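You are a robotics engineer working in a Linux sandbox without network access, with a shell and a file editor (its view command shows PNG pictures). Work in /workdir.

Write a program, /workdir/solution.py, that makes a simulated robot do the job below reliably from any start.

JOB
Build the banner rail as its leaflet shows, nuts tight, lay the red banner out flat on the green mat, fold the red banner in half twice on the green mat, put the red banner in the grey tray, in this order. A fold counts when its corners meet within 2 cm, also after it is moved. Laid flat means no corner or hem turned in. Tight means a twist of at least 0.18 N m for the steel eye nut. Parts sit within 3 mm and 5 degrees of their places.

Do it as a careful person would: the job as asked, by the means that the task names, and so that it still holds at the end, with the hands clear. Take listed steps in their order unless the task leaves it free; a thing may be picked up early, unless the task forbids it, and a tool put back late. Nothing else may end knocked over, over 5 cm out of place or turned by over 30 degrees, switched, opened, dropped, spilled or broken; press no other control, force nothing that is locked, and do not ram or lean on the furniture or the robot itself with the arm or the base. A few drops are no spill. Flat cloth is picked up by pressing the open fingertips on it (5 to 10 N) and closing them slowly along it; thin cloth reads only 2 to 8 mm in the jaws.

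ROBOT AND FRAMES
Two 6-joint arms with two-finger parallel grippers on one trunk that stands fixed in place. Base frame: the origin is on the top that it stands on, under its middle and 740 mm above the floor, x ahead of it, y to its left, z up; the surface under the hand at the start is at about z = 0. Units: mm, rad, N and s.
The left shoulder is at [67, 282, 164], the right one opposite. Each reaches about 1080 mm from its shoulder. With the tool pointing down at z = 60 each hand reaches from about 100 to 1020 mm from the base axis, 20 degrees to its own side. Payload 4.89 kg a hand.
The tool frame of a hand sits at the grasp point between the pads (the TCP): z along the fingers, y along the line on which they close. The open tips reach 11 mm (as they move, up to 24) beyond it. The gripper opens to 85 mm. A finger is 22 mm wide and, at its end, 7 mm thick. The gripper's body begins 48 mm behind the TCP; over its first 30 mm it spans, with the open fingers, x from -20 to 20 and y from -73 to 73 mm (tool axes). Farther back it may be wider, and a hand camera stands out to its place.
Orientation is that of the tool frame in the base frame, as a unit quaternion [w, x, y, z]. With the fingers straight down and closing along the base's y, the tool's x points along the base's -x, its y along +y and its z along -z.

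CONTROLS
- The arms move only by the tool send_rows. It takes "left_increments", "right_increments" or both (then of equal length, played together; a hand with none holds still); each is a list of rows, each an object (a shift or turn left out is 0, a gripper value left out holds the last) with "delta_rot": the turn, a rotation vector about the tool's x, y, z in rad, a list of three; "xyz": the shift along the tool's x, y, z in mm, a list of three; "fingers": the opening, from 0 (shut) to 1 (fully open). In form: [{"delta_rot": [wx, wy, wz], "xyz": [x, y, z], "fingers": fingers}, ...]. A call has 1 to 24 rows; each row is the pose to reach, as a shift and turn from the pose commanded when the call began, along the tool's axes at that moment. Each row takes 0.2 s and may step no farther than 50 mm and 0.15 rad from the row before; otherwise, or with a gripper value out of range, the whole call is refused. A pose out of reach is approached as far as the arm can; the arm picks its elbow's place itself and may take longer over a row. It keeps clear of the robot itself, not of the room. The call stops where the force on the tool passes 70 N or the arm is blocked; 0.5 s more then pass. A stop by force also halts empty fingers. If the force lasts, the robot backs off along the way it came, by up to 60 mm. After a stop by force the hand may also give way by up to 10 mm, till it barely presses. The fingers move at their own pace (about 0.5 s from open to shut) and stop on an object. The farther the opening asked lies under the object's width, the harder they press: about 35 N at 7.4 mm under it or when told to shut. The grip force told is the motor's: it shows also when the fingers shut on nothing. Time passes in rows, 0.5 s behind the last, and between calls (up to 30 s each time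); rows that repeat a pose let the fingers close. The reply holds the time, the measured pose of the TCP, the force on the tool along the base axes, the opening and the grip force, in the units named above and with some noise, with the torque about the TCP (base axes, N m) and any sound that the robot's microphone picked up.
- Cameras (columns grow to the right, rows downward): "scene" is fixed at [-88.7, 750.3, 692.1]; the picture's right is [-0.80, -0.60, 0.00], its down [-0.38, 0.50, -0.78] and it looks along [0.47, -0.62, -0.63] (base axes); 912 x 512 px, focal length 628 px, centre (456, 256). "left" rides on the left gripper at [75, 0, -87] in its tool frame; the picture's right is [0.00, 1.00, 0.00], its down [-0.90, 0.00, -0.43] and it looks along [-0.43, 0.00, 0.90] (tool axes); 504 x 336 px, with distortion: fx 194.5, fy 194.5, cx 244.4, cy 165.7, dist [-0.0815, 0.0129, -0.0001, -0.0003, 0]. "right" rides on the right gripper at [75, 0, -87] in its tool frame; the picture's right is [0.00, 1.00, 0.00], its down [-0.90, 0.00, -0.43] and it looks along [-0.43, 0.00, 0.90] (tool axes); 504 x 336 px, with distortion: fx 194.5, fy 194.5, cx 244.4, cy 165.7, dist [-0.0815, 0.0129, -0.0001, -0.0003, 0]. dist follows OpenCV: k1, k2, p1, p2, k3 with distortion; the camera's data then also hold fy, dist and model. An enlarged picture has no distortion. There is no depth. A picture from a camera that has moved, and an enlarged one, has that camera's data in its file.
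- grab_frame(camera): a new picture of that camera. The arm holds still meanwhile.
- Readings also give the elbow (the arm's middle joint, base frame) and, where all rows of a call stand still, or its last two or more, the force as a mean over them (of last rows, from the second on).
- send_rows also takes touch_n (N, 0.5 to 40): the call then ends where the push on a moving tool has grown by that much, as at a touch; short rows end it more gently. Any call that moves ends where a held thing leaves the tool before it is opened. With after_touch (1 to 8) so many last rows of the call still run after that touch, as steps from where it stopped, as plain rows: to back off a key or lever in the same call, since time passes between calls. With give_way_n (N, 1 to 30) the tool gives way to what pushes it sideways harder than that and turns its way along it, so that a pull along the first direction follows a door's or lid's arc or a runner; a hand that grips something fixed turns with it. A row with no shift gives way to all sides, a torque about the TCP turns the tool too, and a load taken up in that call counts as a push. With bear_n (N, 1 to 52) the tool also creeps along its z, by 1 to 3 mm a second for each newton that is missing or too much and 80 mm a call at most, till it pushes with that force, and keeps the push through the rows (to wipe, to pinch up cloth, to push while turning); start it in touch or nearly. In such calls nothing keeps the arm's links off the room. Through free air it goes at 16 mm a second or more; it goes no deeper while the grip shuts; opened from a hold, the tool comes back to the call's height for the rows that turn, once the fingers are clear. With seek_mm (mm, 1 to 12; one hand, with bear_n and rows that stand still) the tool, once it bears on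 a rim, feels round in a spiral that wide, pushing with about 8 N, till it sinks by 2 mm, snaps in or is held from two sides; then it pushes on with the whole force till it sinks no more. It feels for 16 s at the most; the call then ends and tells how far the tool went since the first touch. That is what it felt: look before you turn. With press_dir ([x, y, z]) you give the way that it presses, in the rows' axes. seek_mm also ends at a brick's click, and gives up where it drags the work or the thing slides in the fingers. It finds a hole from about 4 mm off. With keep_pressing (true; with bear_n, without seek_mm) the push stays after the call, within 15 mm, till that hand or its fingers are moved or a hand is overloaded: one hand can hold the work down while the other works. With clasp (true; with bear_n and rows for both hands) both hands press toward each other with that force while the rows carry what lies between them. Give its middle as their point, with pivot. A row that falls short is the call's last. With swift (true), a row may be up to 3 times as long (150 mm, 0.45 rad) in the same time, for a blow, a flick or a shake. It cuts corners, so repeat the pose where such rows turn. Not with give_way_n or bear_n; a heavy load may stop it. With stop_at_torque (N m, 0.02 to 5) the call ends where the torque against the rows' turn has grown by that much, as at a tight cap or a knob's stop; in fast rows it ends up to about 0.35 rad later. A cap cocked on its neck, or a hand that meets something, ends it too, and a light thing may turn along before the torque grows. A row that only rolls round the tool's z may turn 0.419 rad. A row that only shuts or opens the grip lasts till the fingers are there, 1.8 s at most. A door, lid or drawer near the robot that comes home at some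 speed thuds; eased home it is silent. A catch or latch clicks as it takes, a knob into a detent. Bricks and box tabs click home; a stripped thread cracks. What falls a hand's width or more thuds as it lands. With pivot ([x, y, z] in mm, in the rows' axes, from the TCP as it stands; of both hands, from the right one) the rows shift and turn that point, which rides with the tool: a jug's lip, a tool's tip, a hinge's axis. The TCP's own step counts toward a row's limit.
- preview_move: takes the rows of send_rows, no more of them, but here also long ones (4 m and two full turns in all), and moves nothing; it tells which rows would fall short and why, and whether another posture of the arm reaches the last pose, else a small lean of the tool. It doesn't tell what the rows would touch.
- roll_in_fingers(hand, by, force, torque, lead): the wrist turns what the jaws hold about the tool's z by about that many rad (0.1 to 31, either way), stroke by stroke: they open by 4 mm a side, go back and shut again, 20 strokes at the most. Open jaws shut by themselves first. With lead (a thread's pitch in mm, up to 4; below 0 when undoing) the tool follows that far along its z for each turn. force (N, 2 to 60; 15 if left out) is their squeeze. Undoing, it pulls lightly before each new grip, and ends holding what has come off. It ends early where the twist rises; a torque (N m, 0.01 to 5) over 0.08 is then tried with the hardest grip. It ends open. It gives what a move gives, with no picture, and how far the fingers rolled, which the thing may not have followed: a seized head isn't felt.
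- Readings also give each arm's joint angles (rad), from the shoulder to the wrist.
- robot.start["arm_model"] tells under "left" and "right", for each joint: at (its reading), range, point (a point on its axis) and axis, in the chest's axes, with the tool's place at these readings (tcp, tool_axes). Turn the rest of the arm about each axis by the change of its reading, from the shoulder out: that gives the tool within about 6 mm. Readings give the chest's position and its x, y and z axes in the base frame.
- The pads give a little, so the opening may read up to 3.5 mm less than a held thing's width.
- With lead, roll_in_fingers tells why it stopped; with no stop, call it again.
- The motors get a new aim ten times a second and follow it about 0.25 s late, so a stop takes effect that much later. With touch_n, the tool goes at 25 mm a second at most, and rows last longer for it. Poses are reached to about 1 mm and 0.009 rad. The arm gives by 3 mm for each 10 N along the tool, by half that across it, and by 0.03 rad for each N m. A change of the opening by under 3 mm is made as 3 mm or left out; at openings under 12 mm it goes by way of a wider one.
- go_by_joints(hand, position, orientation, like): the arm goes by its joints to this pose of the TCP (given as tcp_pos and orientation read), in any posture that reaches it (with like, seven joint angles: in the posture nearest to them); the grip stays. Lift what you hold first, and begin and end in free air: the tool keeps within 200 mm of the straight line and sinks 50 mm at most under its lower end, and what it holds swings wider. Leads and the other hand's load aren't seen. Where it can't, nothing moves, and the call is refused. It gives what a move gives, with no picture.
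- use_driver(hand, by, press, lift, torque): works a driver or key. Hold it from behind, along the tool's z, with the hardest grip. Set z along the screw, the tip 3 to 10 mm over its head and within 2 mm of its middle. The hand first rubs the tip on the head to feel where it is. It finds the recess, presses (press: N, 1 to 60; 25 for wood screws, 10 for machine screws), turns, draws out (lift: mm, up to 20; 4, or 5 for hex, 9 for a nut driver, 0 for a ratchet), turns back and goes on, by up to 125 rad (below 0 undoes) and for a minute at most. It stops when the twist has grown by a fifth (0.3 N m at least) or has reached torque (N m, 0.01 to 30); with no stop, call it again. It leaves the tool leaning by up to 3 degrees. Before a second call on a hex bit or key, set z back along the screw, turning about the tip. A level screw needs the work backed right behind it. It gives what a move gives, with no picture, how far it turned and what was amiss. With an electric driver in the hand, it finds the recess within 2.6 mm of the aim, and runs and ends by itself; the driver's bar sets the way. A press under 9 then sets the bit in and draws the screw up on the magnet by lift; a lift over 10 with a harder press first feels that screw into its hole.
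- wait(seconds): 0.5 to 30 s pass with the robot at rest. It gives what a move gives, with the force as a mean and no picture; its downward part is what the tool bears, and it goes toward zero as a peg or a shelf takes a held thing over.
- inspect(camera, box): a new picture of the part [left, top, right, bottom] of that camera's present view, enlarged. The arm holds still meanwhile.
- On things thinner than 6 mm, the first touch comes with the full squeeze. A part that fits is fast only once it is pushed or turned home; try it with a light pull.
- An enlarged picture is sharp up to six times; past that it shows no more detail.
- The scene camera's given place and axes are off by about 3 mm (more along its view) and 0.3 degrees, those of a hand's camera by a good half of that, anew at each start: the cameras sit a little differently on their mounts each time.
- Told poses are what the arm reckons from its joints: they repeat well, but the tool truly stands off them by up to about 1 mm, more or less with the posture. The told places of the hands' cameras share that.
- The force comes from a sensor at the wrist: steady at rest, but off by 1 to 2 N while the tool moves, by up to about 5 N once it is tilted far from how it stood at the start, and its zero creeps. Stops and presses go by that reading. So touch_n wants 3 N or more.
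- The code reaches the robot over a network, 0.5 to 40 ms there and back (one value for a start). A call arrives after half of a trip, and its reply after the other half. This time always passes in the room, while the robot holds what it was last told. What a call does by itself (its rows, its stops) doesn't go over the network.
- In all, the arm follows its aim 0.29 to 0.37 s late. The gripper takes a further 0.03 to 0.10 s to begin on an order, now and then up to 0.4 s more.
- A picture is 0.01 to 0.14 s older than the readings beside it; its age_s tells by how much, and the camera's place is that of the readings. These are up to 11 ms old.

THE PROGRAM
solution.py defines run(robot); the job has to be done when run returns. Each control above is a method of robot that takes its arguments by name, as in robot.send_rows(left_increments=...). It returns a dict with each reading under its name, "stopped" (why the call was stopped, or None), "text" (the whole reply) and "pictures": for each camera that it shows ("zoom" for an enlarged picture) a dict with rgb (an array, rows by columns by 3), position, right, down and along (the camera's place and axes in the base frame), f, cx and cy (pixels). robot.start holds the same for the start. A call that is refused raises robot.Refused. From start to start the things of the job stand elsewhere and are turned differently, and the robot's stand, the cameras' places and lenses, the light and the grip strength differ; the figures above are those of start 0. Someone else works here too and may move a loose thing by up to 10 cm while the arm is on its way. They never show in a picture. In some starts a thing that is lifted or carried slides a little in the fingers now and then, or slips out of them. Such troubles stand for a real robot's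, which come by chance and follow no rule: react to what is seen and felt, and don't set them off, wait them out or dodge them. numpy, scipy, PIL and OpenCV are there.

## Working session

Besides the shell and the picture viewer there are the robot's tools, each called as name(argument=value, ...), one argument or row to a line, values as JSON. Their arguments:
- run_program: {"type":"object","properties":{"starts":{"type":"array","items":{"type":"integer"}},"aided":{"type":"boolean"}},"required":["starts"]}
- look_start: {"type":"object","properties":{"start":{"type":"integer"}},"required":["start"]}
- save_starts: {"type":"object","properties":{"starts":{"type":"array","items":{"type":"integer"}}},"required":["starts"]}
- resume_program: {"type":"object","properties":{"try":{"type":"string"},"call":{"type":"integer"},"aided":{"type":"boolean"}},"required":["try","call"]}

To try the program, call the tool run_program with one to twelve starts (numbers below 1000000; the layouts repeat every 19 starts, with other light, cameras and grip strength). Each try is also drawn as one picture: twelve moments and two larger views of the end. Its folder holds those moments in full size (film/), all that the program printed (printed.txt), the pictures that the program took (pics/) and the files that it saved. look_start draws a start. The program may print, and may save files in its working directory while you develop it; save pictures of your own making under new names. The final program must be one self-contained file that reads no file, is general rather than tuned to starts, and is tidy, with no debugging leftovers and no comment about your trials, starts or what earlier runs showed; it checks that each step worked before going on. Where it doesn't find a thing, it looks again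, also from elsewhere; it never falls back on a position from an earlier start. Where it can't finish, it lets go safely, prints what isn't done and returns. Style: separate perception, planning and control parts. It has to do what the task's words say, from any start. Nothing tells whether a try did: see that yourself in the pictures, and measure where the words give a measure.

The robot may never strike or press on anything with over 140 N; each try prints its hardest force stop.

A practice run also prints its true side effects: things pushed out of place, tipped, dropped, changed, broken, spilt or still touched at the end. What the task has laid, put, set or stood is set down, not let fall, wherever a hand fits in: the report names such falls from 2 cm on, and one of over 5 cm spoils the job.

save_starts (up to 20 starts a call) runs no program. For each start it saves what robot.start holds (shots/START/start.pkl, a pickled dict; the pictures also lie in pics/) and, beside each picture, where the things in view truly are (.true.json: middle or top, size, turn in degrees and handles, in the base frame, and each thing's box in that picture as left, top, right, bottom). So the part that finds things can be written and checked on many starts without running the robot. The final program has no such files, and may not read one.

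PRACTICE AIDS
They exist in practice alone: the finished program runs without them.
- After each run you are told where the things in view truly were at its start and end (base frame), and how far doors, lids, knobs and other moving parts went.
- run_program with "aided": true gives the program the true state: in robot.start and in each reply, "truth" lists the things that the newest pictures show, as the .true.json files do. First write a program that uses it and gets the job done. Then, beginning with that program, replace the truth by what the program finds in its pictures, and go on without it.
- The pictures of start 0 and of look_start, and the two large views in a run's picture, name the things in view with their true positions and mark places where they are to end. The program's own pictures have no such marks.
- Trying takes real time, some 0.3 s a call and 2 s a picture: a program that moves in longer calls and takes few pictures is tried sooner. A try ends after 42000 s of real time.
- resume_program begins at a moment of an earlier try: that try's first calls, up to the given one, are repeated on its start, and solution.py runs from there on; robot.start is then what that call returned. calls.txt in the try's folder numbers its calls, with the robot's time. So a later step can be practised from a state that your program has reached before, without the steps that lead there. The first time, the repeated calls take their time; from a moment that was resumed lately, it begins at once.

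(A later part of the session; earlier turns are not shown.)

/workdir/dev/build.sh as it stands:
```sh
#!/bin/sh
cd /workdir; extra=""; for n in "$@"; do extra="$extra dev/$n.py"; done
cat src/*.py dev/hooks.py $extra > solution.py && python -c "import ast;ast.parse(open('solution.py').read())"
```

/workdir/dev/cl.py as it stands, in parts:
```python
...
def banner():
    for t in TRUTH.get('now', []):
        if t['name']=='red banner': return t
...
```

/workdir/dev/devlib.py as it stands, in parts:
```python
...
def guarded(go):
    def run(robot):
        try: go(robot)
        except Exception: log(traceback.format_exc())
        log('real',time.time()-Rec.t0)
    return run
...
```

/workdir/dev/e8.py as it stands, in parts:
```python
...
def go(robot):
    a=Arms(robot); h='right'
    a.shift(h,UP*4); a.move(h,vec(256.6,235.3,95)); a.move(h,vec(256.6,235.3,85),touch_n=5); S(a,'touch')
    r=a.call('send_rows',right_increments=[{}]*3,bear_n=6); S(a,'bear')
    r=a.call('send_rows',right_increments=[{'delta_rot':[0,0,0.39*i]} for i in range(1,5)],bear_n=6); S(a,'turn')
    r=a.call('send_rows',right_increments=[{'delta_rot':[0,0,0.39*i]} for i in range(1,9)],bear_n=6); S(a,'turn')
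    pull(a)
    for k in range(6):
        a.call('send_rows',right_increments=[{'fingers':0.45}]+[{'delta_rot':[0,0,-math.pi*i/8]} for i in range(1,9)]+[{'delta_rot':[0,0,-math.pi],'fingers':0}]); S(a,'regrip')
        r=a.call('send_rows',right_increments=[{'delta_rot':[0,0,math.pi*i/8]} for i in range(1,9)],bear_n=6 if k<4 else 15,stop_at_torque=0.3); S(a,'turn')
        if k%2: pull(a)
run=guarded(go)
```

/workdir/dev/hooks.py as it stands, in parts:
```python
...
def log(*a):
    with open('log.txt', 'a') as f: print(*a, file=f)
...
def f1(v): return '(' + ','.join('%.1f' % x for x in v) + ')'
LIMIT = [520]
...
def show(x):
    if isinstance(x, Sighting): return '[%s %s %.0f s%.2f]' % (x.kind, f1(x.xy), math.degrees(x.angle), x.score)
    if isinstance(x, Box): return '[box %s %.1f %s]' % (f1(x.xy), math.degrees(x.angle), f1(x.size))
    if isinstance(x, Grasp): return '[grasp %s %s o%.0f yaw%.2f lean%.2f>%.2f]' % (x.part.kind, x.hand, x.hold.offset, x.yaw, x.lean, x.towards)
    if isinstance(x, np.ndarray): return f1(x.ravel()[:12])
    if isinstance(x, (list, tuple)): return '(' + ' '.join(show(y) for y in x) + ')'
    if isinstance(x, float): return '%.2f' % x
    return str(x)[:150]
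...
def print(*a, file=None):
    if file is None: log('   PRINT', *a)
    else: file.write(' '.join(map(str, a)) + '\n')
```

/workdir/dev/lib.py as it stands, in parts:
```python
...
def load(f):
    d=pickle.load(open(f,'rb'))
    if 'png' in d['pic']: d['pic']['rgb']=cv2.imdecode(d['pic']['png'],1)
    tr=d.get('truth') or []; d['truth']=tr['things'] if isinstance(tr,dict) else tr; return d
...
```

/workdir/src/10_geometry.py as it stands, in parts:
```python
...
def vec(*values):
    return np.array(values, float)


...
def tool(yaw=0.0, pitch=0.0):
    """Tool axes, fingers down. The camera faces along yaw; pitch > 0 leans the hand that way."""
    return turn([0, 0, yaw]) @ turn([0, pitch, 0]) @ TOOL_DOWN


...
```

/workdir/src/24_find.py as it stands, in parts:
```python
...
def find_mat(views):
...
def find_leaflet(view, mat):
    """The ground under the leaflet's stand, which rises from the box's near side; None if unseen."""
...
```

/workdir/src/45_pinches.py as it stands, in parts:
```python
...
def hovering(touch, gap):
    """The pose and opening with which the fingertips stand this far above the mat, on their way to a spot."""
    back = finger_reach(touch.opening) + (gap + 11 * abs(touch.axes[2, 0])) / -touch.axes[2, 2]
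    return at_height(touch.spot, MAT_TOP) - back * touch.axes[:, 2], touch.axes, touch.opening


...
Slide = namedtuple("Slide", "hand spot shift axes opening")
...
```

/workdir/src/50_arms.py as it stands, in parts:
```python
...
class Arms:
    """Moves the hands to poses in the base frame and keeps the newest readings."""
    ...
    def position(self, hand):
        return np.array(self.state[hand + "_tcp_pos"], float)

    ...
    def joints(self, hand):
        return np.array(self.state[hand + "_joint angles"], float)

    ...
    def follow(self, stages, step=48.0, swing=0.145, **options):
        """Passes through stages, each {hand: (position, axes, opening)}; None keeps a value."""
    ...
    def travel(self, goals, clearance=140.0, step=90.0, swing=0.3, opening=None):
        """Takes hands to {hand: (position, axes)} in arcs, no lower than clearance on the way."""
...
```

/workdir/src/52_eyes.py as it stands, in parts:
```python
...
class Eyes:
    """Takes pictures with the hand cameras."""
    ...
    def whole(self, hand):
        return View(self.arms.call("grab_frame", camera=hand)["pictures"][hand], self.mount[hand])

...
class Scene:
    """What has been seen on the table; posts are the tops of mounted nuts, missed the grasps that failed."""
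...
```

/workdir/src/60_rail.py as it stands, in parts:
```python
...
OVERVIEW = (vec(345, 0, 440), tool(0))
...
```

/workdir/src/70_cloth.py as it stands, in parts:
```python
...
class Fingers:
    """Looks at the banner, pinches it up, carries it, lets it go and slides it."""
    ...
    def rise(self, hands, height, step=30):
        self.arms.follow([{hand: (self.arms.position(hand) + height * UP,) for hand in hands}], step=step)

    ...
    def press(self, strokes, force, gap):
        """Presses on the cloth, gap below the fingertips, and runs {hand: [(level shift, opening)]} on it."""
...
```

```bash
cd /workdir; cat > /tmp/t_press.py <<'E'
import re,glob,math
rows=[]
for f in sorted(glob.glob('/workdir/runs/05[2-8]_start*/log.txt')):
    L=open(f).read().split('\n'); prev=None
    for i,l in enumerate(L):
        if 'press<slide' in l and 'w14' in l:
            hs=re.findall(r'([lr])\(([-\d.]+),([-\d.]+),([-\d.]+)\) F\(([-\d.]+),([-\d.]+),([-\d.]+)\)',l)
            p0=re.findall(r'([lr])\(([-\d.]+),([-\d.]+),([-\d.]+)\) F',L[i-1]); t0=float(L[i-1].split()[1]); t1=float(l.split()[1])
            d={h[0]:[float(x) for x in h[1:]] for h in hs}; q={h[0]:[float(x) for x in h[1:]] for h in p0}
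            if 'r' in d and 'r' in q:
                r=math.hypot(q['r'][0]-60,q['r'][1]+420); r1=math.hypot(d['r'][0]-60,d['r'][1]+420)
                rows.append((round(r),round(r1),f.split('/')[-2][:3]+'_'+f.split('/')[-2][9:],q['r'],d['r'],d['l'][2],d['l'][5],round(t1-t0,1),'STOP' if 'STOP' in l else ''))
for r in sorted(rows)[:70]: print(*r)
print(len(rows))
E
python /tmp/t_press.py
```

```text
209 204 055_231 [232.7, -302.9, 34.7] [222.4, -296.7, 29.6, 1.6, 0.6, 0.7] 28.7 6.7 2.3 
212 201 055_232 [236.3, -303.0, 35.2] [222.5, -301.7, 30.8, 0.3, 0.1, 2.0] 28.8 8.0 2.0 
219 212 058_308 [240.7, -296.0, 35.4] [235.2, -301.2, 30.5, 2.6, 1.6, 6.0] 28.8 8.1 2.0 
227 218 055_241 [241.2, -283.7, 35.3] [228.9, -281.7, 29.7, 1.2, -0.8, 4.2] 29.2 6.9 2.0 
233 212 056_250 [256.3, -293.8, 35.8] [230.9, -294.8, 32.2, -0.6, -0.8, 0.6] 28.7 6.8 2.3 
274 275 056_266 [269.2, -243.8, 32.9] [268.4, -240.3, 29.3, 0.1, 0.5, 1.7] 29.3 3.6 2.0 
275 264 058_311 [273.3, -246.9, 34.5] [270.9, -261.5, 29.6, 1.7, -0.1, 2.2] 28.9 9.0 2.0 
277 274 058_305 [277.7, -248.2, 33.7] [270.6, -244.4, 29.0, 2.3, 0.0, 7.1] 28.9 7.1 2.1 
279 275 055_243 [279.9, -249.1, 33.8] [270.1, -243.0, 28.7, 1.8, -1.5, 8.5] 28.6 8.9 2.1 
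279 275 056_247 [275.2, -242.8, 32.7] [269.5, -241.3, 28.7, -13.9, -2.7, 54.0] 29.2 6.5 2.1 
280 281 055_245 [279.2, -245.9, 32.5] [280.1, -245.6, 29.4, 0.6, 0.7, 0.2] 29.4 0.6 1.7 STOP
281 272 056_267 [279.2, -243.8, 34.3] [270.7, -247.8, 30.5, 1.5, 2.8, 4.7] 28.8 7.0 2.1 
281 275 056_248 [279.2, -244.6, 33.1] [272.2, -244.7, 28.8, 2.7, -0.5, 7.7] 28.7 9.3 2.0 
281 282 055_245 [280.1, -246.1, 32.4] [281.6, -245.8, 29.8, 0.5, 0.2, 0.6] 29.0 1.2 1.7 STOP
282 283 055_245 [281.1, -244.6, 32.9] [282.1, -244.2, 29.8, 0.4, -0.2, 0.9] 29.5 1.5 1.7 STOP
282 283 055_245 [281.4, -245.8, 32.4] [282.3, -245.6, 29.2, -0.1, 0.0, 1.1] 29.6 1.2 1.7 STOP
283 275 055_229 [282.4, -245.3, 34.5] [272.0, -245.5, 29.2, 1.5, 0.8, 5.3] 28.3 9.1 2.3 
284 274 055_233 [279.8, -240.7, 32.8] [275.7, -251.5, 29.1, 1.4, 0.5, 5.6] 28.8 7.9 2.1 
286 259 058_306 [286.3, -244.8, 34.9] [257.6, -252.0, 29.9, 3.7, 0.7, 4.2] 28.5 8.4 2.1 
296 276 055_228 [273.8, -215.7, 33.4] [262.1, -232.7, 28.9, 2.8, 4.5, 5.6] 28.7 6.1 2.0 
300 301 058_309 [283.1, -219.5, 33.0] [283.5, -218.8, 29.8, 0.0, 1.3, 0.9] 28.7 -0.9 1.7 STOP
302 298 058_310 [254.1, -188.8, 33.1] [265.0, -203.4, 28.7, 1.0, 0.4, 7.2] 28.6 7.8 2.1 
478 476 058_309 [505.5, -247.6, 33.1] [506.8, -255.4, 28.8, -1.1, 6.8, 6.0] 29.1 6.9 2.1 
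481 482 055_246 [507.8, -244.8, 32.6] [511.9, -252.7, 29.0, -1.3, 2.4, 7.8] 29.1 7.7 2.0 
491 485 058_301 [514.4, -234.0, 32.8] [516.9, -257.1, 28.6, -0.8, 2.0, 7.3] 31.0 12.5 2.3 
494 488 058_309 [508.9, -213.6, 32.4] [508.7, -227.3, 28.7, -0.6, 7.2, 7.0] 29.6 6.4 2.1 
526 536 058_308 [217.4, 81.8, 33.0] [214.4, 93.5, 28.8, 1.6, -1.2, 6.1] 28.4 10.4 2.1 
597 596 058_309 [269.6, 139.5, 32.4] [252.2, 143.9, 28.8, 5.5, 1.0, 7.0] 29.8 7.4 2.4 
28
```

```bash
cd /workdir; ls shots | tr '\n' ' '; python - <<'E'
import json,glob,numpy as np
for s in range(19):
    fs=glob.glob('/workdir/shots/%d/pics/*scene*.true.json'%s) or glob.glob('/workdir/shots/%d/*scene*.true.json'%s)
    if not fs: print(s,'none'); continue
    T=json.load(open(fs[0])); T=T['things'] if isinstance(T,dict) else T
    d={t['name']:t for t in T}
    b=d.get('red banner',{}); 
    st=[t for t in T if 'strip' in t['name']]; ra=[t for t in T if t['name']=='banner rail']
    gap=None
    if st and ra:
        c=np.array(st[0].get('centre',st[0].get('top')))[:2]; a=np.radians(st[0]['yaw']); r=np.array(ra[0]['centre'])[:2]
        P=c+np.linspace(-150,150,13)[:,None]*np.array([np.cos(a),np.sin(a)])
        o=(np.abs(P-r)-np.array([158,23])).max(1); gap=(round(o[6]),round(o.min()))
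    print(s,b.get('centre',b.get('top')),b.get('size'),'mat',d['green mat'].get('centre',d['green mat'].get('top')),gap)
E
```

```text
0 1 10 11 12 13 14 15 16 17 18 2 3 31 32 36 4 5 50 51 55 6 69 7 70 74 8 88 89 9 93 0 [347.0, -36.0, 23.0] None mat [372.0, -100.0, 3.0] (39, 36)
1 [366.0, -69.0, 24.0] None mat [372.0, -100.0, 3.0] None
2 [361.0, -112.0, 27.0] None mat [372.0, -100.0, 3.0] (41, 36)Traceback (most recent call last):
  File "<stdin>", line 14, in <module>
KeyError: 'green mat'
```

```bash
cd /workdir; cp -r src /tmp/src_v8; cat > dev/p1.py <<'E'
def go(robot):
    arms=Arms(robot); eyes=Eyes(arms); scene=Scene()
    arms.travel({'left':(vec(400,400,330),tool(0)),'right':OVERVIEW},330)
    view=eyes.whole('right'); scene.mat=mat=find_mat([view]); scene.leaflet=arms.leaflet=find_leaflet(view,mat)
    log('mat',show(mat),'banner',banner() and banner().get('centre'))
    fingers=Fingers(arms,eyes,scene)
    for spot in (vec(282,-245),vec(330,-330),vec(400,-320),vec(500,-300)):
        for yaw,lean,opening in ((0,0,14),(0,0,30),(0,0,0),(0,0.12,14),(1.57,0,14)):
            s=Slide('right',spot,vec(-7,0),tool(yaw,lean),opening)
            arms.travel({'right':hovering(s,30)[:2]},60 if arms.position('right')[2]<100 else 150,opening=20)
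            arms.follow([{'right':hovering(s,6)}],step=30)
            log('   = try',f1(spot),yaw,lean,opening,f1(arms.joints('right')*57.3))
            fingers.press({'right':[(s.shift*k/2,None) for k in (1,2)]},8.0,6.0)
            r=arms.state
            if r['stopped']: log('   ',r['stopped'])
            fingers.rise(['right'],30)
LIMIT[0]=215
run=guarded(go)
E
dev/build.sh f2 p1
```

```text
(no output)
```

run_program(
  starts=[0,1,19],
  aided=true,
)

```text
start 0: the program ran to its end; ended at 126 s after 84 calls; force stops 0; side effects: none; picture: runs/059_start0/film.png
truly, at the start (base frame, mm): black clamp strip middle [348.0, 297.0, 5.0], turned 1.0 degrees; white nylon spacer middle [368.0, 423.0, 5.0], turned 15.0 degrees; steel eye nut middle [274.0, 437.0, 8.0], turned 161.0 degrees; steel eye nut middle [389.0, 364.0, 8.0], turned 29.0 degrees; red banner middle [347.0, -36.0, 23.0], its own corners [[218.0, -102.0, 4.0], [331.0, -54.0, 4.0], [498.0, -105.0, 4.0], [369.0, 24.0, 39.0]], 24% lying open; green mat top [372.0, -100.0, 3.0], turned -90.0 degrees; grey tray top [327.0, -535.0, 4.0], turned -103.0 degrees; banner rail leaflet middle [644.0, 200.0, 133.0], turned -90.0 degrees; banner rail middle [372.0, 235.0, 29.0], turned 0.0 degrees
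truly, at the end (base frame, mm): black clamp strip middle [348.0, 297.0, 5.0], turned 1.0 degrees; white nylon spacer middle [368.0, 423.0, 5.0], turned 15.0 degrees; steel eye nut middle [274.0, 437.0, 8.0], turned 161.0 degrees; steel eye nut middle [389.0, 364.0, 8.0], turned 29.0 degrees; red banner middle [347.0, -36.0, 23.0], its own corners [[218.0, -102.0, 4.0], [331.0, -54.0, 4.0], [498.0, -105.0, 4.0], [369.0, 24.0, 39.0]], 24% lying open; green mat top [372.0, -100.0, 3.0], turned -90.0 degrees; grey tray top [327.0, -535.0, 4.0], turned -103.0 degrees; grey tray middle [327.0, -535.0, 18.0], turned -103.0 degrees; banner rail middle [372.0, 235.0, 29.0], turned 0.0 degrees; banner rail leaflet middle [644.0, 200.0, 133.0], turned -90.0 degrees

start 1: the program ran to its end; ended at 127 s after 84 calls; force stops 0; side effects: none; picture: runs/059_start1/film.png
truly, at the start (base frame, mm): black clamp strip middle [274.0, 326.0, 5.0], turned 2.0 degrees; white nylon spacer middle [481.0, 351.0, 5.0], turned 51.0 degrees; white nylon spacer middle [385.0, 391.0, 5.0], turned -67.0 degrees; steel eye nut middle [267.0, 393.0, 8.0], turned -107.0 degrees; red banner middle [366.0, -69.0, 24.0], its own corners [[283.0, -182.0, 4.0], [388.0, -138.0, 4.0], [530.0, -93.0, 4.0], [363.0, -4.0, 37.0]], 23% lying open; green mat top [372.0, -100.0, 3.0], turned -90.0 degrees; grey tray top [387.0, -535.0, 4.0], turned -96.0 degrees; banner rail leaflet middle [648.0, 215.0, 133.0], turned -91.0 degrees
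truly, at the end (base frame, mm): black clamp strip middle [274.0, 326.0, 5.0], turned 2.0 degrees; white nylon spacer middle [481.0, 351.0, 5.0], turned 51.0 degrees; white nylon spacer middle [385.0, 391.0, 5.0], turned -67.0 degrees; steel eye nut middle [201.0, 441.0, 8.0], turned -91.0 degrees; steel eye nut middle [267.0, 393.0, 8.0], turned -107.0 degrees; red banner middle [366.0, -69.0, 24.0], its own corners [[283.0, -182.0, 4.0], [388.0, -138.0, 4.0], [530.0, -93.0, 4.0], [363.0, -4.0, 37.0]], 23% lying open; grey tray middle [387.0, -535.0, 18.0], turned -96.0 degrees; banner rail middle [372.0, 235.0, 29.0], turned 0.0 degrees; banner rail leaflet middle [648.0, 215.0, 133.0], turned -91.0 degrees

start 19: the program ran to its end; ended at 123 s after 84 calls; force stops 0; side effects: none; picture: runs/059_start19/film.png
truly, at the start (base frame, mm): black clamp strip middle [348.0, 297.0, 5.0], turned 1.0 degrees; white nylon spacer middle [368.0, 423.0, 5.0], turned 15.0 degrees; steel eye nut middle [274.0, 437.0, 8.0], turned 161.0 degrees; steel eye nut middle [389.0, 364.0, 8.0], turned 29.0 degrees; red banner middle [347.0, -36.0, 23.0], its own corners [[218.0, -102.0, 4.0], [331.0, -54.0, 4.0], [498.0, -105.0, 4.0], [369.0, 24.0, 39.0]], 24% lying open; green mat top [372.0, -100.0, 3.0], turned -90.0 degrees; grey tray top [327.0, -535.0, 4.0], turned -103.0 degrees; banner rail leaflet middle [644.0, 200.0, 133.0], turned -90.0 degrees
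truly, at the end (base frame, mm): black clamp strip middle [348.0, 297.0, 5.0], turned 1.0 degrees; white nylon spacer middle [368.0, 423.0, 5.0], turned 15.0 degrees; steel eye nut middle [274.0, 437.0, 8.0], turned 161.0 degrees; steel eye nut middle [389.0, 364.0, 8.0], turned 29.0 degrees; red banner middle [347.0, -36.0, 23.0], its own corners [[218.0, -102.0, 4.0], [331.0, -54.0, 4.0], [498.0, -105.0, 4.0], [369.0, 24.0, 39.0]], 24% lying open; green mat top [372.0, -100.0, 3.0], turned -90.0 degrees; grey tray top [327.0, -535.0, 4.0], turned -103.0 degrees; grey tray middle [327.0, -535.0, 18.0], turned -103.0 degrees; banner rail middle [372.0, 235.0, 29.0], turned 0.0 degrees; banner rail leaflet middle [644.0, 200.0, 133.0], turned -90.0 degrees
```

```bash
cd /workdir; for s in 0 19; do grep -A1 "= try" runs/059_start$s/log.txt | grep -v "^--" | paste - - | sed 's/press<go bear_n=8//; s/   = try//' | cut -c1-170; echo; done
```

```text
 (282.0,-245.0) 0 0 14 (10.0,-13.8,0.0,154.1,140.1,90.0,9.9)	7 7.7  r(275.9,-244.6,26.9) F(3.2,0.4,4.8) T0.01 j0.18 w14.0 
 (282.0,-245.0) 0 0 30 (9.8,-13.6,0.0,154.2,140.5,90.0,10.2)	11 13.6  r(276.5,-244.5,26.4) F(3.6,-0.1,5.4) T0.01 j0.19 w30.0 
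 (282.0,-245.0) 0 0 0 (9.9,-13.9,0.0,154.1,140.2,90.0,9.8)	15 19.4  r(277.4,-244.8,26.8) F(5.0,0.1,6.8) T0.00 j0.18 w0.0 
 (282.0,-245.0) 0 0.12 14 (8.8,-10.7,0.0,149.5,132.0,88.9,8.6)	19 25.5  r(278.6,-244.9,28.2) F(2.2,0.6,3.2) T0.00 j0.15 w14.0 
 (282.0,-245.0) 1.57 0 14 (10.1,-13.7,0.0,154.2,140.5,90.2,-79.9)	23 31.8  r(276.5,-245.0,27.0) F(2.9,0.1,4.9) T-0.04 j-1.39 w14.0 
 (330.0,-330.0) 0 0 14 (-9.8,-13.5,0.0,154.1,140.8,89.8,-9.6)	27 39.0  r(324.4,-330.0,27.0) F(3.0,-0.2,4.8) T0.01 j-0.17 w14.0 
 (330.0,-330.0) 0 0 30 (-9.5,-12.9,0.0,153.8,140.7,90.2,-9.3)	31 44.1  r(324.6,-330.1,26.2) F(3.1,0.4,5.2) T-0.02 j-0.17 w30.0 
 (330.0,-330.0) 0 0 0 (-9.7,-13.3,0.0,153.9,140.5,90.0,-9.8)	35 50.7  r(324.9,-330.1,26.6) F(3.0,0.5,5.0) T0.00 j-0.17 w0.0 
 (330.0,-330.0) 0 0.12 14 (-8.6,-9.3,0.0,148.6,132.3,91.0,-8.7)	39 56.0  r(326.9,-330.1,28.2) F(3.9,-0.1,5.5) T0.02 j-0.16 w14.0 
 (330.0,-330.0) 1.57 0 14 (-9.7,-13.5,0.0,153.9,140.4,89.9,-99.7)	43 63.1  r(325.1,-329.6,27.0) F(2.9,-0.1,4.4) T0.00 j-1.74 w14.0 
 (400.0,-320.0) 0 0 14 (-5.8,-0.8,0.0,144.1,143.2,90.0,-5.7)	47 69.4  r(394.4,-319.9,26.9) F(3.2,-0.4,5.4) T0.01 j-0.10 w14.0 
 (400.0,-320.0) 0 0 30 (-5.7,-0.8,0.0,144.1,143.2,90.1,-5.6)	51 75.3  r(394.3,-319.8,26.2) F(5.3,0.2,7.1) T-0.02 j-0.10 w30.0 
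 (400.0,-320.0) 0 0 0 (-5.8,-1.0,0.0,144.1,143.0,90.1,-5.7)	55 81.1  r(394.4,-319.8,26.6) F(4.7,0.4,7.5) T-0.01 j-0.11 w0.0 
 (400.0,-320.0) 0 0.12 14 (-5.3,1.5,0.0,139.0,133.9,90.5,-5.4)	59 87.2  r(396.8,-320.4,28.2) F(3.5,0.0,5.4) T0.00 j-0.10 w14.0 
 (400.0,-320.0) 1.57 0 14 (-5.7,-1.0,0.0,144.0,142.9,90.2,-95.8)	63 93.5  r(393.6,-320.2,26.8) F(3.3,0.7,5.2) T-0.02 j-1.67 w14.0 
 (500.0,-300.0) 0 0 14 (-1.9,12.0,0.0,129.1,141.3,89.8,-1.9)	67 100.6  r(494.9,-300.3,27.3) F(4.4,-0.3,6.4) T0.02 j-0.03 w14.0 
 (500.0,-300.0) 0 0 30 (-1.9,12.2,0.0,129.1,141.3,89.8,-1.8)	71 105.7  r(495.1,-299.9,26.4) F(4.6,-0.6,7.0) T0.05 j-0.03 w30.0 
 (500.0,-300.0) 0 0 0 (-1.7,12.2,0.0,128.6,140.4,90.1,-1.6)	75 111.6  r(494.7,-299.9,26.7) F(4.5,0.1,6.8) T-0.01 j-0.03 w0.0 
 (500.0,-300.0) 0 0.12 14 (-1.7,14.3,0.0,123.4,130.9,90.2,-1.6)	79 117.6  r(496.7,-300.0,27.9) F(3.6,-0.6,4.9) T-0.02 j-0.03 w14.0 
 (500.0,-300.0) 1.57 0 14 (-1.9,12.1,0.0,128.9,140.9,89.9,-92.1)	83 124.7  r(494.8,-300.1,26.8) F(4.1,0.1,6.7) T0.02 j-1.61 w14.4 

 (282.0,-245.0) 0 0 14 (10.0,-13.6,0.0,154.1,140.4,90.0,9.9)	7 7.6  r(276.7,-244.8,27.5) F(3.9,0.0,4.6) T-0.01 j0.18 w13.7 
 (282.0,-245.0) 0 0 30 (10.0,-13.4,0.0,154.2,140.7,90.0,10.3)	11 13.8  r(277.0,-244.7,26.6) F(5.1,-0.8,7.0) T0.01 j0.18 w30.1 
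 (282.0,-245.0) 0 0 0 (10.0,-13.9,0.0,154.1,140.1,90.0,9.8)	15 19.3  r(276.8,-244.8,27.2) F(3.0,-1.9,4.9) T-0.01 j0.18 w0.0 
 (282.0,-245.0) 0 0.12 14 (8.8,-10.8,0.0,149.7,132.3,89.0,8.6)	19 25.0  r(279.6,-245.1,28.7) F(3.8,0.2,5.1) T0.00 j0.15 w14.0 
 (282.0,-245.0) 1.57 0 14 (9.8,-13.8,0.0,154.2,140.5,89.9,-79.7)	23 31.0  r(276.1,-244.8,27.2) F(4.0,-0.7,5.0) T0.04 j-1.39 w14.4 
 (330.0,-330.0) 0 0 14 (-9.6,-13.5,0.0,154.0,140.7,90.1,-9.4)	27 37.7  r(325.7,-330.0,27.6) F(5.7,-0.7,6.8) T-0.03 j-0.17 w14.0 
 (330.0,-330.0) 0 0 30 (-9.6,-13.1,0.0,153.9,140.6,90.0,-9.8)	31 43.2  r(324.0,-329.9,26.7) F(3.8,-0.4,5.2) T-0.02 j-0.17 w30.1 
 (330.0,-330.0) 0 0 0 (-9.4,-13.3,0.0,154.0,141.0,90.2,-9.5)	35 48.7  r(325.6,-329.9,27.3) F(4.5,-0.5,7.4) T-0.03 j-0.17 w0.0 
 (330.0,-330.0) 0 0.12 14 (-8.7,-9.4,0.0,148.5,132.1,90.9,-8.8)	39 54.4  r(328.1,-330.0,28.4) F(4.7,0.5,7.7) T0.05 j-0.16 w14.0 
 (330.0,-330.0) 1.57 0 14 (-9.5,-13.4,0.0,153.9,140.5,90.1,-99.3)	43 61.1  r(324.1,-330.1,27.5) F(3.4,-1.1,4.7) T-0.06 j-1.74 w14.4 
 (400.0,-320.0) 0 0 14 (-5.7,-0.9,0.0,144.1,143.1,90.1,-5.5)	47 67.8  r(393.9,-319.9,27.5) F(2.7,0.2,5.5) T-0.02 j-0.10 w14.0 
 (400.0,-320.0) 0 0 30 (-5.6,-0.7,0.0,144.1,143.3,90.1,-5.9)	51 73.9  r(394.9,-320.1,26.8) F(4.5,-1.4,7.6) T-0.02 j-0.11 w30.4 
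 (400.0,-320.0) 0 0 0 (-5.9,-1.1,0.0,144.3,143.3,90.0,-5.6)	55 79.4  r(394.0,-320.0,27.2) F(3.2,-1.1,5.1) T-0.02 j-0.10 w0.0 
 (400.0,-320.0) 0 0.12 14 (-5.4,1.8,0.0,138.7,133.5,90.5,-5.1)	59 84.5  r(397.0,-320.1,28.7) F(3.3,-0.3,5.9) T0.02 j-0.09 w14.0 
 (400.0,-320.0) 1.57 0 14 (-5.7,-0.9,0.0,143.9,142.8,90.2,-95.7)	63 91.2  r(393.6,-320.2,27.3) F(2.7,-0.1,4.8) T-0.01 j-1.67 w14.0 
 (500.0,-300.0) 0 0 14 (-1.9,12.0,0.0,129.1,141.4,90.0,-2.0)	67 97.9  r(495.1,-300.3,27.7) F(3.9,-1.0,6.6) T-0.01 j-0.04 w14.0 
 (500.0,-300.0) 0 0 30 (-1.9,12.2,0.0,129.0,141.1,89.9,-1.9)	71 104.0  r(494.5,-300.0,27.0) F(4.3,0.3,7.3) T0.00 j-0.04 w30.1 
 (500.0,-300.0) 0 0 0 (-1.9,12.0,0.0,129.0,141.0,89.9,-2.0)	75 109.5  r(494.8,-299.9,27.2) F(4.6,-0.2,7.6) T-0.01 j-0.03 w0.0 
 (500.0,-300.0) 0 0.12 14 (-1.8,14.3,0.0,123.3,130.7,90.1,-1.6)	79 115.2  r(497.6,-299.9,28.8) F(3.5,0.1,4.8) T0.02 j-0.03 w14.0 
 (500.0,-300.0) 1.57 0 14 (-1.9,12.1,0.0,128.8,140.7,90.0,-91.9)	83 121.9  r(495.0,-300.1,27.4) F(4.0,-0.1,7.4) T-0.03 j-1.60 w14.4 
```

```bash
cd /workdir; sed -n 50,58p runs/055_start245/calls.txt; cat > dev/p2.py <<'E'
def go(robot):
    arms=Arms(robot); scene=Scene(); fingers=Fingers(arms,None,scene)
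    R,L=vec(280.7,-244.9),vec(278,138.8)
    def trial(tag,slides,force=8.0,gap=6.0):
        arms.follow([{s.hand:hovering(s,30) for s in slides}],step=30)
        arms.follow([{s.hand:hovering(s,gap) for s in slides}],step=30)
        log('   = try',tag)
        fingers.press({s.hand:[(s.shift*k/2,None) for k in (1,2)] for s in slides},force,gap)
        if arms.state['stopped']: log('   ',arms.state['stopped'])
        fingers.rise([s.hand for s in slides],30)
    Z=vec(0,0)
    trial('both',[Slide('left',L,Z,tool(0),14),Slide('right',R,Z,tool(0),14)])
    trial('right',[Slide('right',R,Z,tool(0),14)])
    trial('right',[Slide('right',R,Z,tool(0),14)])
    trial('o30',[Slide('right',R,Z,tool(0),30)])
    trial('o0',[Slide('right',R,Z,tool(0),0)])
    trial('o20',[Slide('right',R,Z,tool(0),20)])
    trial('lean',[Slide('right',R,Z,tool(0,0.12),14)])
    trial('x+6',[Slide('right',R+(6,0),Z,tool(0),14)])
    trial('y+6',[Slide('right',R+(0,6),Z,tool(0),14)])
    trial('x+30',[Slide('right',R+(30,0),Z,tool(0),14)])
    trial('y+30',[Slide('right',R+(0,30),Z,tool(0),14)])
    trial('f5',[Slide('right',R,Z,tool(0),14)],5.0)
    trial('gap2',[Slide('right',R,Z,tool(0),14)],8.0,2.5)
    trial('yaw',[Slide('right',R,Z,tool(0.8),14)])
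    trial('yaw',[Slide('right',R,Z,tool(1.57),14)])
    trial('right',[Slide('right',R,Z,tool(0),14)])
LIMIT[0]=515
run=guarded(go)
E
dev/build.sh f2 p2
```

```text
50 82.9 s send_rows
51 84.6 s send_rows
52 84.7 s inspect
53 86.8 s send_rows
54 86.9 s inspect
55 88.2 s send_rows
56 89.9 s send_rows
57 91.0 s send_rows
58 93.2 s send_rows
```

resume_program(
  try="055_start245",
  call=55,
  aided=true,
)

```text
start 245: the program ran to its end; ended at 176 s after 64 calls; force stops 3, the hardest at 90 N; side effects: none; picture: runs/060_start245/film.png
truly, at the start (base frame, mm): black clamp strip middle [303.0, 340.0, 5.0], turned 4.0 degrees; white nylon spacer middle [214.0, 421.0, 5.0], turned 60.0 degrees; white nylon spacer middle [422.0, 392.0, 5.0], turned 169.0 degrees; steel eye nut middle [490.0, 322.0, 8.0], turned 15.0 degrees; steel eye nut middle [407.0, 451.0, 8.0], turned 106.0 degrees; red banner middle [354.0, -109.0, 25.0], its own corners [[235.0, -165.0, 4.0], [343.0, -169.0, 5.0], [484.0, -204.0, 4.0], [401.0, -43.0, 16.0]], 25% lying open; green mat top [372.0, -100.0, 3.0], turned -90.0 degrees; grey tray top [475.0, -522.0, 4.0], turned -70.0 degrees; banner rail leaflet middle [644.0, 200.0, 133.0], turned -90.0 degrees; banner rail middle [372.0, 235.0, 29.0], turned 0.0 degrees
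truly, at the end (base frame, mm): black clamp strip middle [303.0, 340.0, 5.0], turned 4.0 degrees; white nylon spacer middle [422.0, 392.0, 5.0], turned 169.0 degrees; steel eye nut middle [490.0, 322.0, 8.0], turned 15.0 degrees; steel eye nut middle [407.0, 451.0, 8.0], turned 106.0 degrees; red banner middle [395.0, -52.0, 4.0], its own corners [[526.0, 170.0, 5.0], [258.0, 155.0, 4.0], [253.0, -265.0, 4.0], [527.0, -265.0, 4.0]], 98% lying open; green mat top [372.0, -100.0, 3.0], turned -90.0 degrees; grey tray top [475.0, -522.0, 4.0], turned -70.0 degrees; banner rail middle [372.0, 235.0, 29.0], turned 0.0 degrees; grey tray middle [475.0, -522.0, 18.0], turned -70.0 degrees; banner rail leaflet middle [644.0, 200.0, 133.0], turned -90.0 degrees
```

```bash
cd /workdir; grep -A2 "= try" runs/060_start245/log.txt | grep -v "^--\|rise<" | sed 's/press<trial//' | cut -c1-210
```

```text
   = try both
3 94.1  bear_n=8 l(277.5,139.0,29.3) F(-0.9,0.5,7.0) T0.03 j0.53 w14.1 r(280.8,-245.0,29.4) F(-0.9,-0.2,7.4) T-0.01 j0.17 w14.1 
   = try right
7 99.2  bear_n=8 r(280.5,-245.0,29.3) F(-0.7,-0.0,7.0) T0.00 j0.18 w14.1 
   = try right
11 103.8  bear_n=8 r(282.1,-244.4,29.4) F(-0.5,-0.1,5.1) T-0.01 j0.18 w14.1 STOP the force on the tool passed its limit at 78 
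    stopped in row 6 (right hand): the force on the tool passed its limit at 78 N (the readings are from after the stop); the commanded pose is now the measured one
   = try o30
15 109.5  bear_n=8 r(281.1,-245.2,28.6) F(-0.8,-0.1,6.5) T-0.01 j0.17 w30.0 
   = try o0
19 114.8  bear_n=8 r(281.2,-244.6,29.2) F(-0.3,0.1,5.6) T-0.02 j0.18 w0.0 STOP the force on the tool passed its limit at 86 
    stopped in row 6 (right hand): the force on the tool passed its limit at 86 N (the readings are from after the stop); the commanded pose is now the measured one
   = try o20
23 120.6  bear_n=8 r(281.0,-244.9,28.8) F(-0.8,-0.2,6.8) T0.00 j0.18 w20.3 
   = try lean
27 125.6  bear_n=8 r(283.2,-244.8,29.4) F(-1.0,-0.2,7.3) T0.00 j0.15 w14.4 
   = try x+6
31 130.7  bear_n=8 r(287.0,-244.8,29.5) F(-1.0,-0.1,7.2) T0.01 j0.17 w14.1 
   = try y+6
35 135.7  bear_n=8 r(280.9,-238.3,29.0) F(-0.7,-0.0,7.0) T-0.01 j0.19 w14.1 
   = try x+30
39 140.9  bear_n=8 r(310.3,-244.6,29.5) F(-1.0,-0.2,7.3) T-0.01 j0.15 w14.1 
   = try y+30
43 146.2  bear_n=8 r(279.4,-214.9,29.5) F(-1.1,-0.4,7.4) T-0.01 j0.29 w14.1 
   = try f5
47 151.4  bear_n=5 r(281.2,-244.5,28.8) F(-0.2,-0.1,4.3) T-0.05 j0.17 w14.1 
   = try gap2
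51 156.4  bear_n=8 r(280.0,-244.9,29.4) F(-1.3,-0.4,8.8) T0.00 j0.18 w14.1 
   = try yaw
55 162.4  bear_n=8 r(280.3,-244.9,29.1) F(-0.8,-0.4,7.0) T0.00 j-0.62 w14.4 
   = try yaw
59 168.4  bear_n=8 r(281.1,-244.7,29.2) F(-0.7,-0.2,6.7) T-0.02 j-1.40 w14.1 
   = try right
63 175.0  bear_n=8 r(281.7,-244.5,29.5) F(-0.6,-0.3,5.6) T-0.01 j0.18 w14.1 STOP the force on the tool passed its limit at 90 
    stopped in row 6 (right hand): the force on the tool passed its limit at 90 N (the readings are from after the stop); the commanded pose is now the measured one
```

```bash
cd /workdir; grep -H "passed its limit" runs/0[3-5]*/log.txt | sed -E 's#runs/([0-9]+)_start([0-9]+)/log.txt:([0-9]+) [0-9.]+ ([^ ]+) .*limit at ([0-9]*).*#\1_\2 \4 \5#' | cut -c1-100 | sort | uniq -c | head -50; grep -c "press<" runs/05*/log.txt | awk -F: '{s+=$2} END {print s}'; for k in slide pinch unpinch wipe raise_fold; do echo $k $(cat runs/04[5-9]*/log.txt runs/05*/log.txt | grep -c "press<$k"); done
```

```text
      1 040_191 scoop<stow 90
      1 055_245 press<slide 80
      1 055_245 press<slide 87
      1 055_245 press<slide 95
      1 055_245 press<slide 96
      1 058_309 press<slide 87
532
slide 48
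pinch 202
unpinch 128
wipe 65
raise_fold 15
```

```bash
cd /workdir; python - <<'E'
s=open('dev/p2.py').read()
a=s.index("    trial('both'"); b=s.index("LIMIT[0]=515")
s=s[:a]+"""    for k in range(6):
        trial('base',[Slide('right',R,Z,tool(0),14)])
        trial('f6',[Slide('right',R,Z,tool(0),14)],6.0)
        trial('o20',[Slide('right',R,Z,tool(0),20)])
        trial('lean',[Slide('right',R,Z,tool(0,0.12),14)])
        trial('in13o0',[Slide('right',vec(268,-252),Z,tool(0),0)])
        trial('xy+5',[Slide('right',R+5,Z,tool(0),14)])
    for k in range(6):
        trial('far',[Slide('right',vec(500,-245),Z,tool(0),14)])
"""+s[b:]
open('dev/p2.py','w').write(s)
E
dev/build.sh f2 p2
```

```text
(no output)
```

resume_program(
  try="055_start245",
  call=55,
  aided=true,
)

```text
start 245: the program ran to its end; ended at 310 s after 168 calls; force stops 5, the hardest at 86 N; side effects: none; picture: runs/061_start245/film.png
truly, at the start (base frame, mm): black clamp strip middle [303.0, 340.0, 5.0], turned 4.0 degrees; white nylon spacer middle [214.0, 421.0, 5.0], turned 60.0 degrees; white nylon spacer middle [422.0, 392.0, 5.0], turned 169.0 degrees; steel eye nut middle [490.0, 322.0, 8.0], turned 15.0 degrees; steel eye nut middle [407.0, 451.0, 8.0], turned 106.0 degrees; red banner middle [354.0, -109.0, 25.0], its own corners [[235.0, -165.0, 4.0], [343.0, -169.0, 5.0], [484.0, -204.0, 4.0], [401.0, -43.0, 16.0]], 25% lying open; green mat top [372.0, -100.0, 3.0], turned -90.0 degrees; grey tray top [475.0, -522.0, 4.0], turned -70.0 degrees; banner rail leaflet middle [644.0, 200.0, 133.0], turned -90.0 degrees; banner rail middle [372.0, 235.0, 29.0], turned 0.0 degrees
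truly, at the end (base frame, mm): black clamp strip middle [303.0, 340.0, 5.0], turned 4.0 degrees; white nylon spacer middle [214.0, 421.0, 5.0], turned 60.0 degrees; white nylon spacer middle [422.0, 392.0, 5.0], turned 169.0 degrees; steel eye nut middle [490.0, 322.0, 8.0], turned 15.0 degrees; steel eye nut middle [407.0, 451.0, 8.0], turned 106.0 degrees; red banner middle [395.0, -52.0, 4.0], its own corners [[527.0, 170.0, 5.0], [258.0, 155.0, 4.0], [252.0, -265.0, 4.0], [527.0, -265.0, 4.0]], 98% lying open; green mat top [372.0, -100.0, 3.0], turned -90.0 degrees; grey tray top [475.0, -522.0, 4.0], turned -70.0 degrees; banner rail middle [372.0, 235.0, 29.0], turned 0.0 degrees; grey tray middle [475.0, -522.0, 18.0], turned -70.0 degrees; banner rail leaflet middle [644.0, 200.0, 133.0], turned -90.0 degrees
```

```bash
cd /workdir; grep -A1 "= try" runs/061_start245/log.txt | grep -v "^--" | paste - - | sed -E 's/   = try ([^\t]*)\t.*F\(([^)]*)\).* w[0-9.]+ ?(STOP.*at ([0-9]+))?.*/\1 \2 \4/' | sort | awk '{a[$1]=a[$1]" | "$2" "$3} END {for (k in a) print k, a[k]}'
```

```text
f6  | -0.3,-0.0,4.7  | -0.3,-0.2,4.9  | -0.3,-0.2,5.1  | -0.4,0.1,5.0  | -0.5,-0.2,4.6  | -0.5,-0.3,5.3 
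xy+5  | -0.6,-0.3,6.9  | -0.8,-0.3,7.4  | -0.9,-0.1,7.0  | -0.9,-0.4,7.5  | -1.0,-0.3,7.0  | -1.1,-0.4,7.4 
o20  | -0.6,-0.1,6.0 76 | -0.7,-0.2,5.2 79 | -0.7,-0.2,7.2  | -0.9,-0.3,7.1  | -1.0,-0.2,7.7  | -1.1,-0.2,7.6 
lean  | -0.3,-0.2,6.7  | -0.3,0.3,6.8  | -0.6,-0.1,6.8  | -0.7,-0.5,6.8  | -0.8,-0.3,6.9  | -1.2,-0.3,8.0 
base  | -0.6,-0.3,5.9 80 | -0.7,-0.1,7.2  | -0.8,-0.2,6.0 83 | -0.8,-0.3,6.2 86 | -0.9,-0.2,7.2  | -1.0,-0.1,7.3 
in13o0  | -0.8,-0.2,6.8  | -0.8,-0.2,7.2  | -0.9,-0.3,7.1  | -0.9,-0.3,7.2  | -1.0,-0.2,7.1  | -1.2,-0.2,7.4 
far  | -0.3,0.5,6.4  | -0.6,0.4,6.4  | -0.7,-1.3,6.6  | -0.8,0.0,6.5  | -1.0,-0.3,6.3  | -1.0,-0.5,6.4 
```

```bash
cd /workdir; head -20 dev/v1.py dev/v3.py dev/g8_054.py | cut -c1-200
```

```text
==> dev/v1.py <==
def variants(robot):
    k=int(abs(robot.start['right_tcp_pos'][0])*10)
    Folder.FOLD_OPENING=(40,56,76)[k%3]; Stower.GRIP=((56,10),(56,20),(80,14))[k//3%3]
    log('   = VAR%d/%d,%d'%(Folder.FOLD_OPENING,*Stower.GRIP))

==> dev/v3.py <==
def variants(robot):
    p=robot.start['right_tcp_pos']; k=int(round(p[0]*10)*7+round(p[2]*10)*3+round(p[1]*10))%2
    Packet.PINCHED=((55.,85.),(40.,85.))[k]
    log('   = VAR%d'%k)
after(Folder,'find_near_corner',lambda a,r:log('   = near',f1(r),'drift',f1(r-a[1].near_corner())))
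after(Stower,'clamp',lambda a,r:(log('   = WID%.1f'%a[0].arms.width('right')),shot(a[0].arms,'clamped',('right',))))
after(Stower,'raise_fold',lambda a,r:(log('   = LW%.1f'%a[0].arms.width('left')),shot(a[0].arms,'arch',('right',))))
before(Packet,'clamping',lambda a:shot(TRUTH['arms'],'under',('right',)))
before(Stower,'stow',lambda a:TRUTH.__setitem__('arms',a[0].arms))
def _end(a,r): log('   = STOWED',r); raise SystemError('end')
after(BannerJob,'is_stowed',_end)
def _late(a):
    if a[0].arms.state['time_s']>100: raise SystemError('late')
before(Spreader,'improve',_late)
LIMIT[0]=205

==> dev/g8_054.py <==
def setup(robot):
    arms=Arms(robot); eyes=Eyes(arms); scene=Scene()
    view=eyes.whole('right')
    t=[t for t in TRUTH['now'] if t['name']=='green mat'][0]
    scene.mat=mat=Box(t['top'][:2],math.pi/2,MAT_SIZE)
    scene.leaflet=arms.leaflet=find_leaflet(view,mat)
    scene.rail=Box(on_mat(mat,0,335),0,RAIL_SIZE)
    return arms,eyes,scene,Fingers(arms,eyes,scene)
def side(arms,point,tag,radius=150):
    if 'sv' not in TRUTH: TRUTH['sv']=View(arms.robot.grab_frame(camera='scene')['pictures']['scene'],np.zeros(6))
    px=TRUTH['sv'].project(np.array([point+radius*vec(i,j,k) for i in(-1,1) for j in(-1,1) for k in (-.8,.8)]))
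    r=arms.robot.inspect(camera='scene',box=[*np.clip(px.min(0),0,None).tolist(),*np.minimum(px.max(0),(911,511)).tolist()])
    cv2.imwrite('x_%03d_%s_side.png'%(CALLN[0],tag),np.asarray(r['pictures']['zoom']['rgb'])[...,::-1])




def zoom(arms,eyes,hand,point,radius,tag,flip=False):
    v=eyes.spot(hand,point,radius); im=np.asarray(v.rgb)[...,::-1]
    cv2.imwrite('x_%03d_%s.png'%(CALLN[0],tag),im[::-1,::-1] if flip else im)
```

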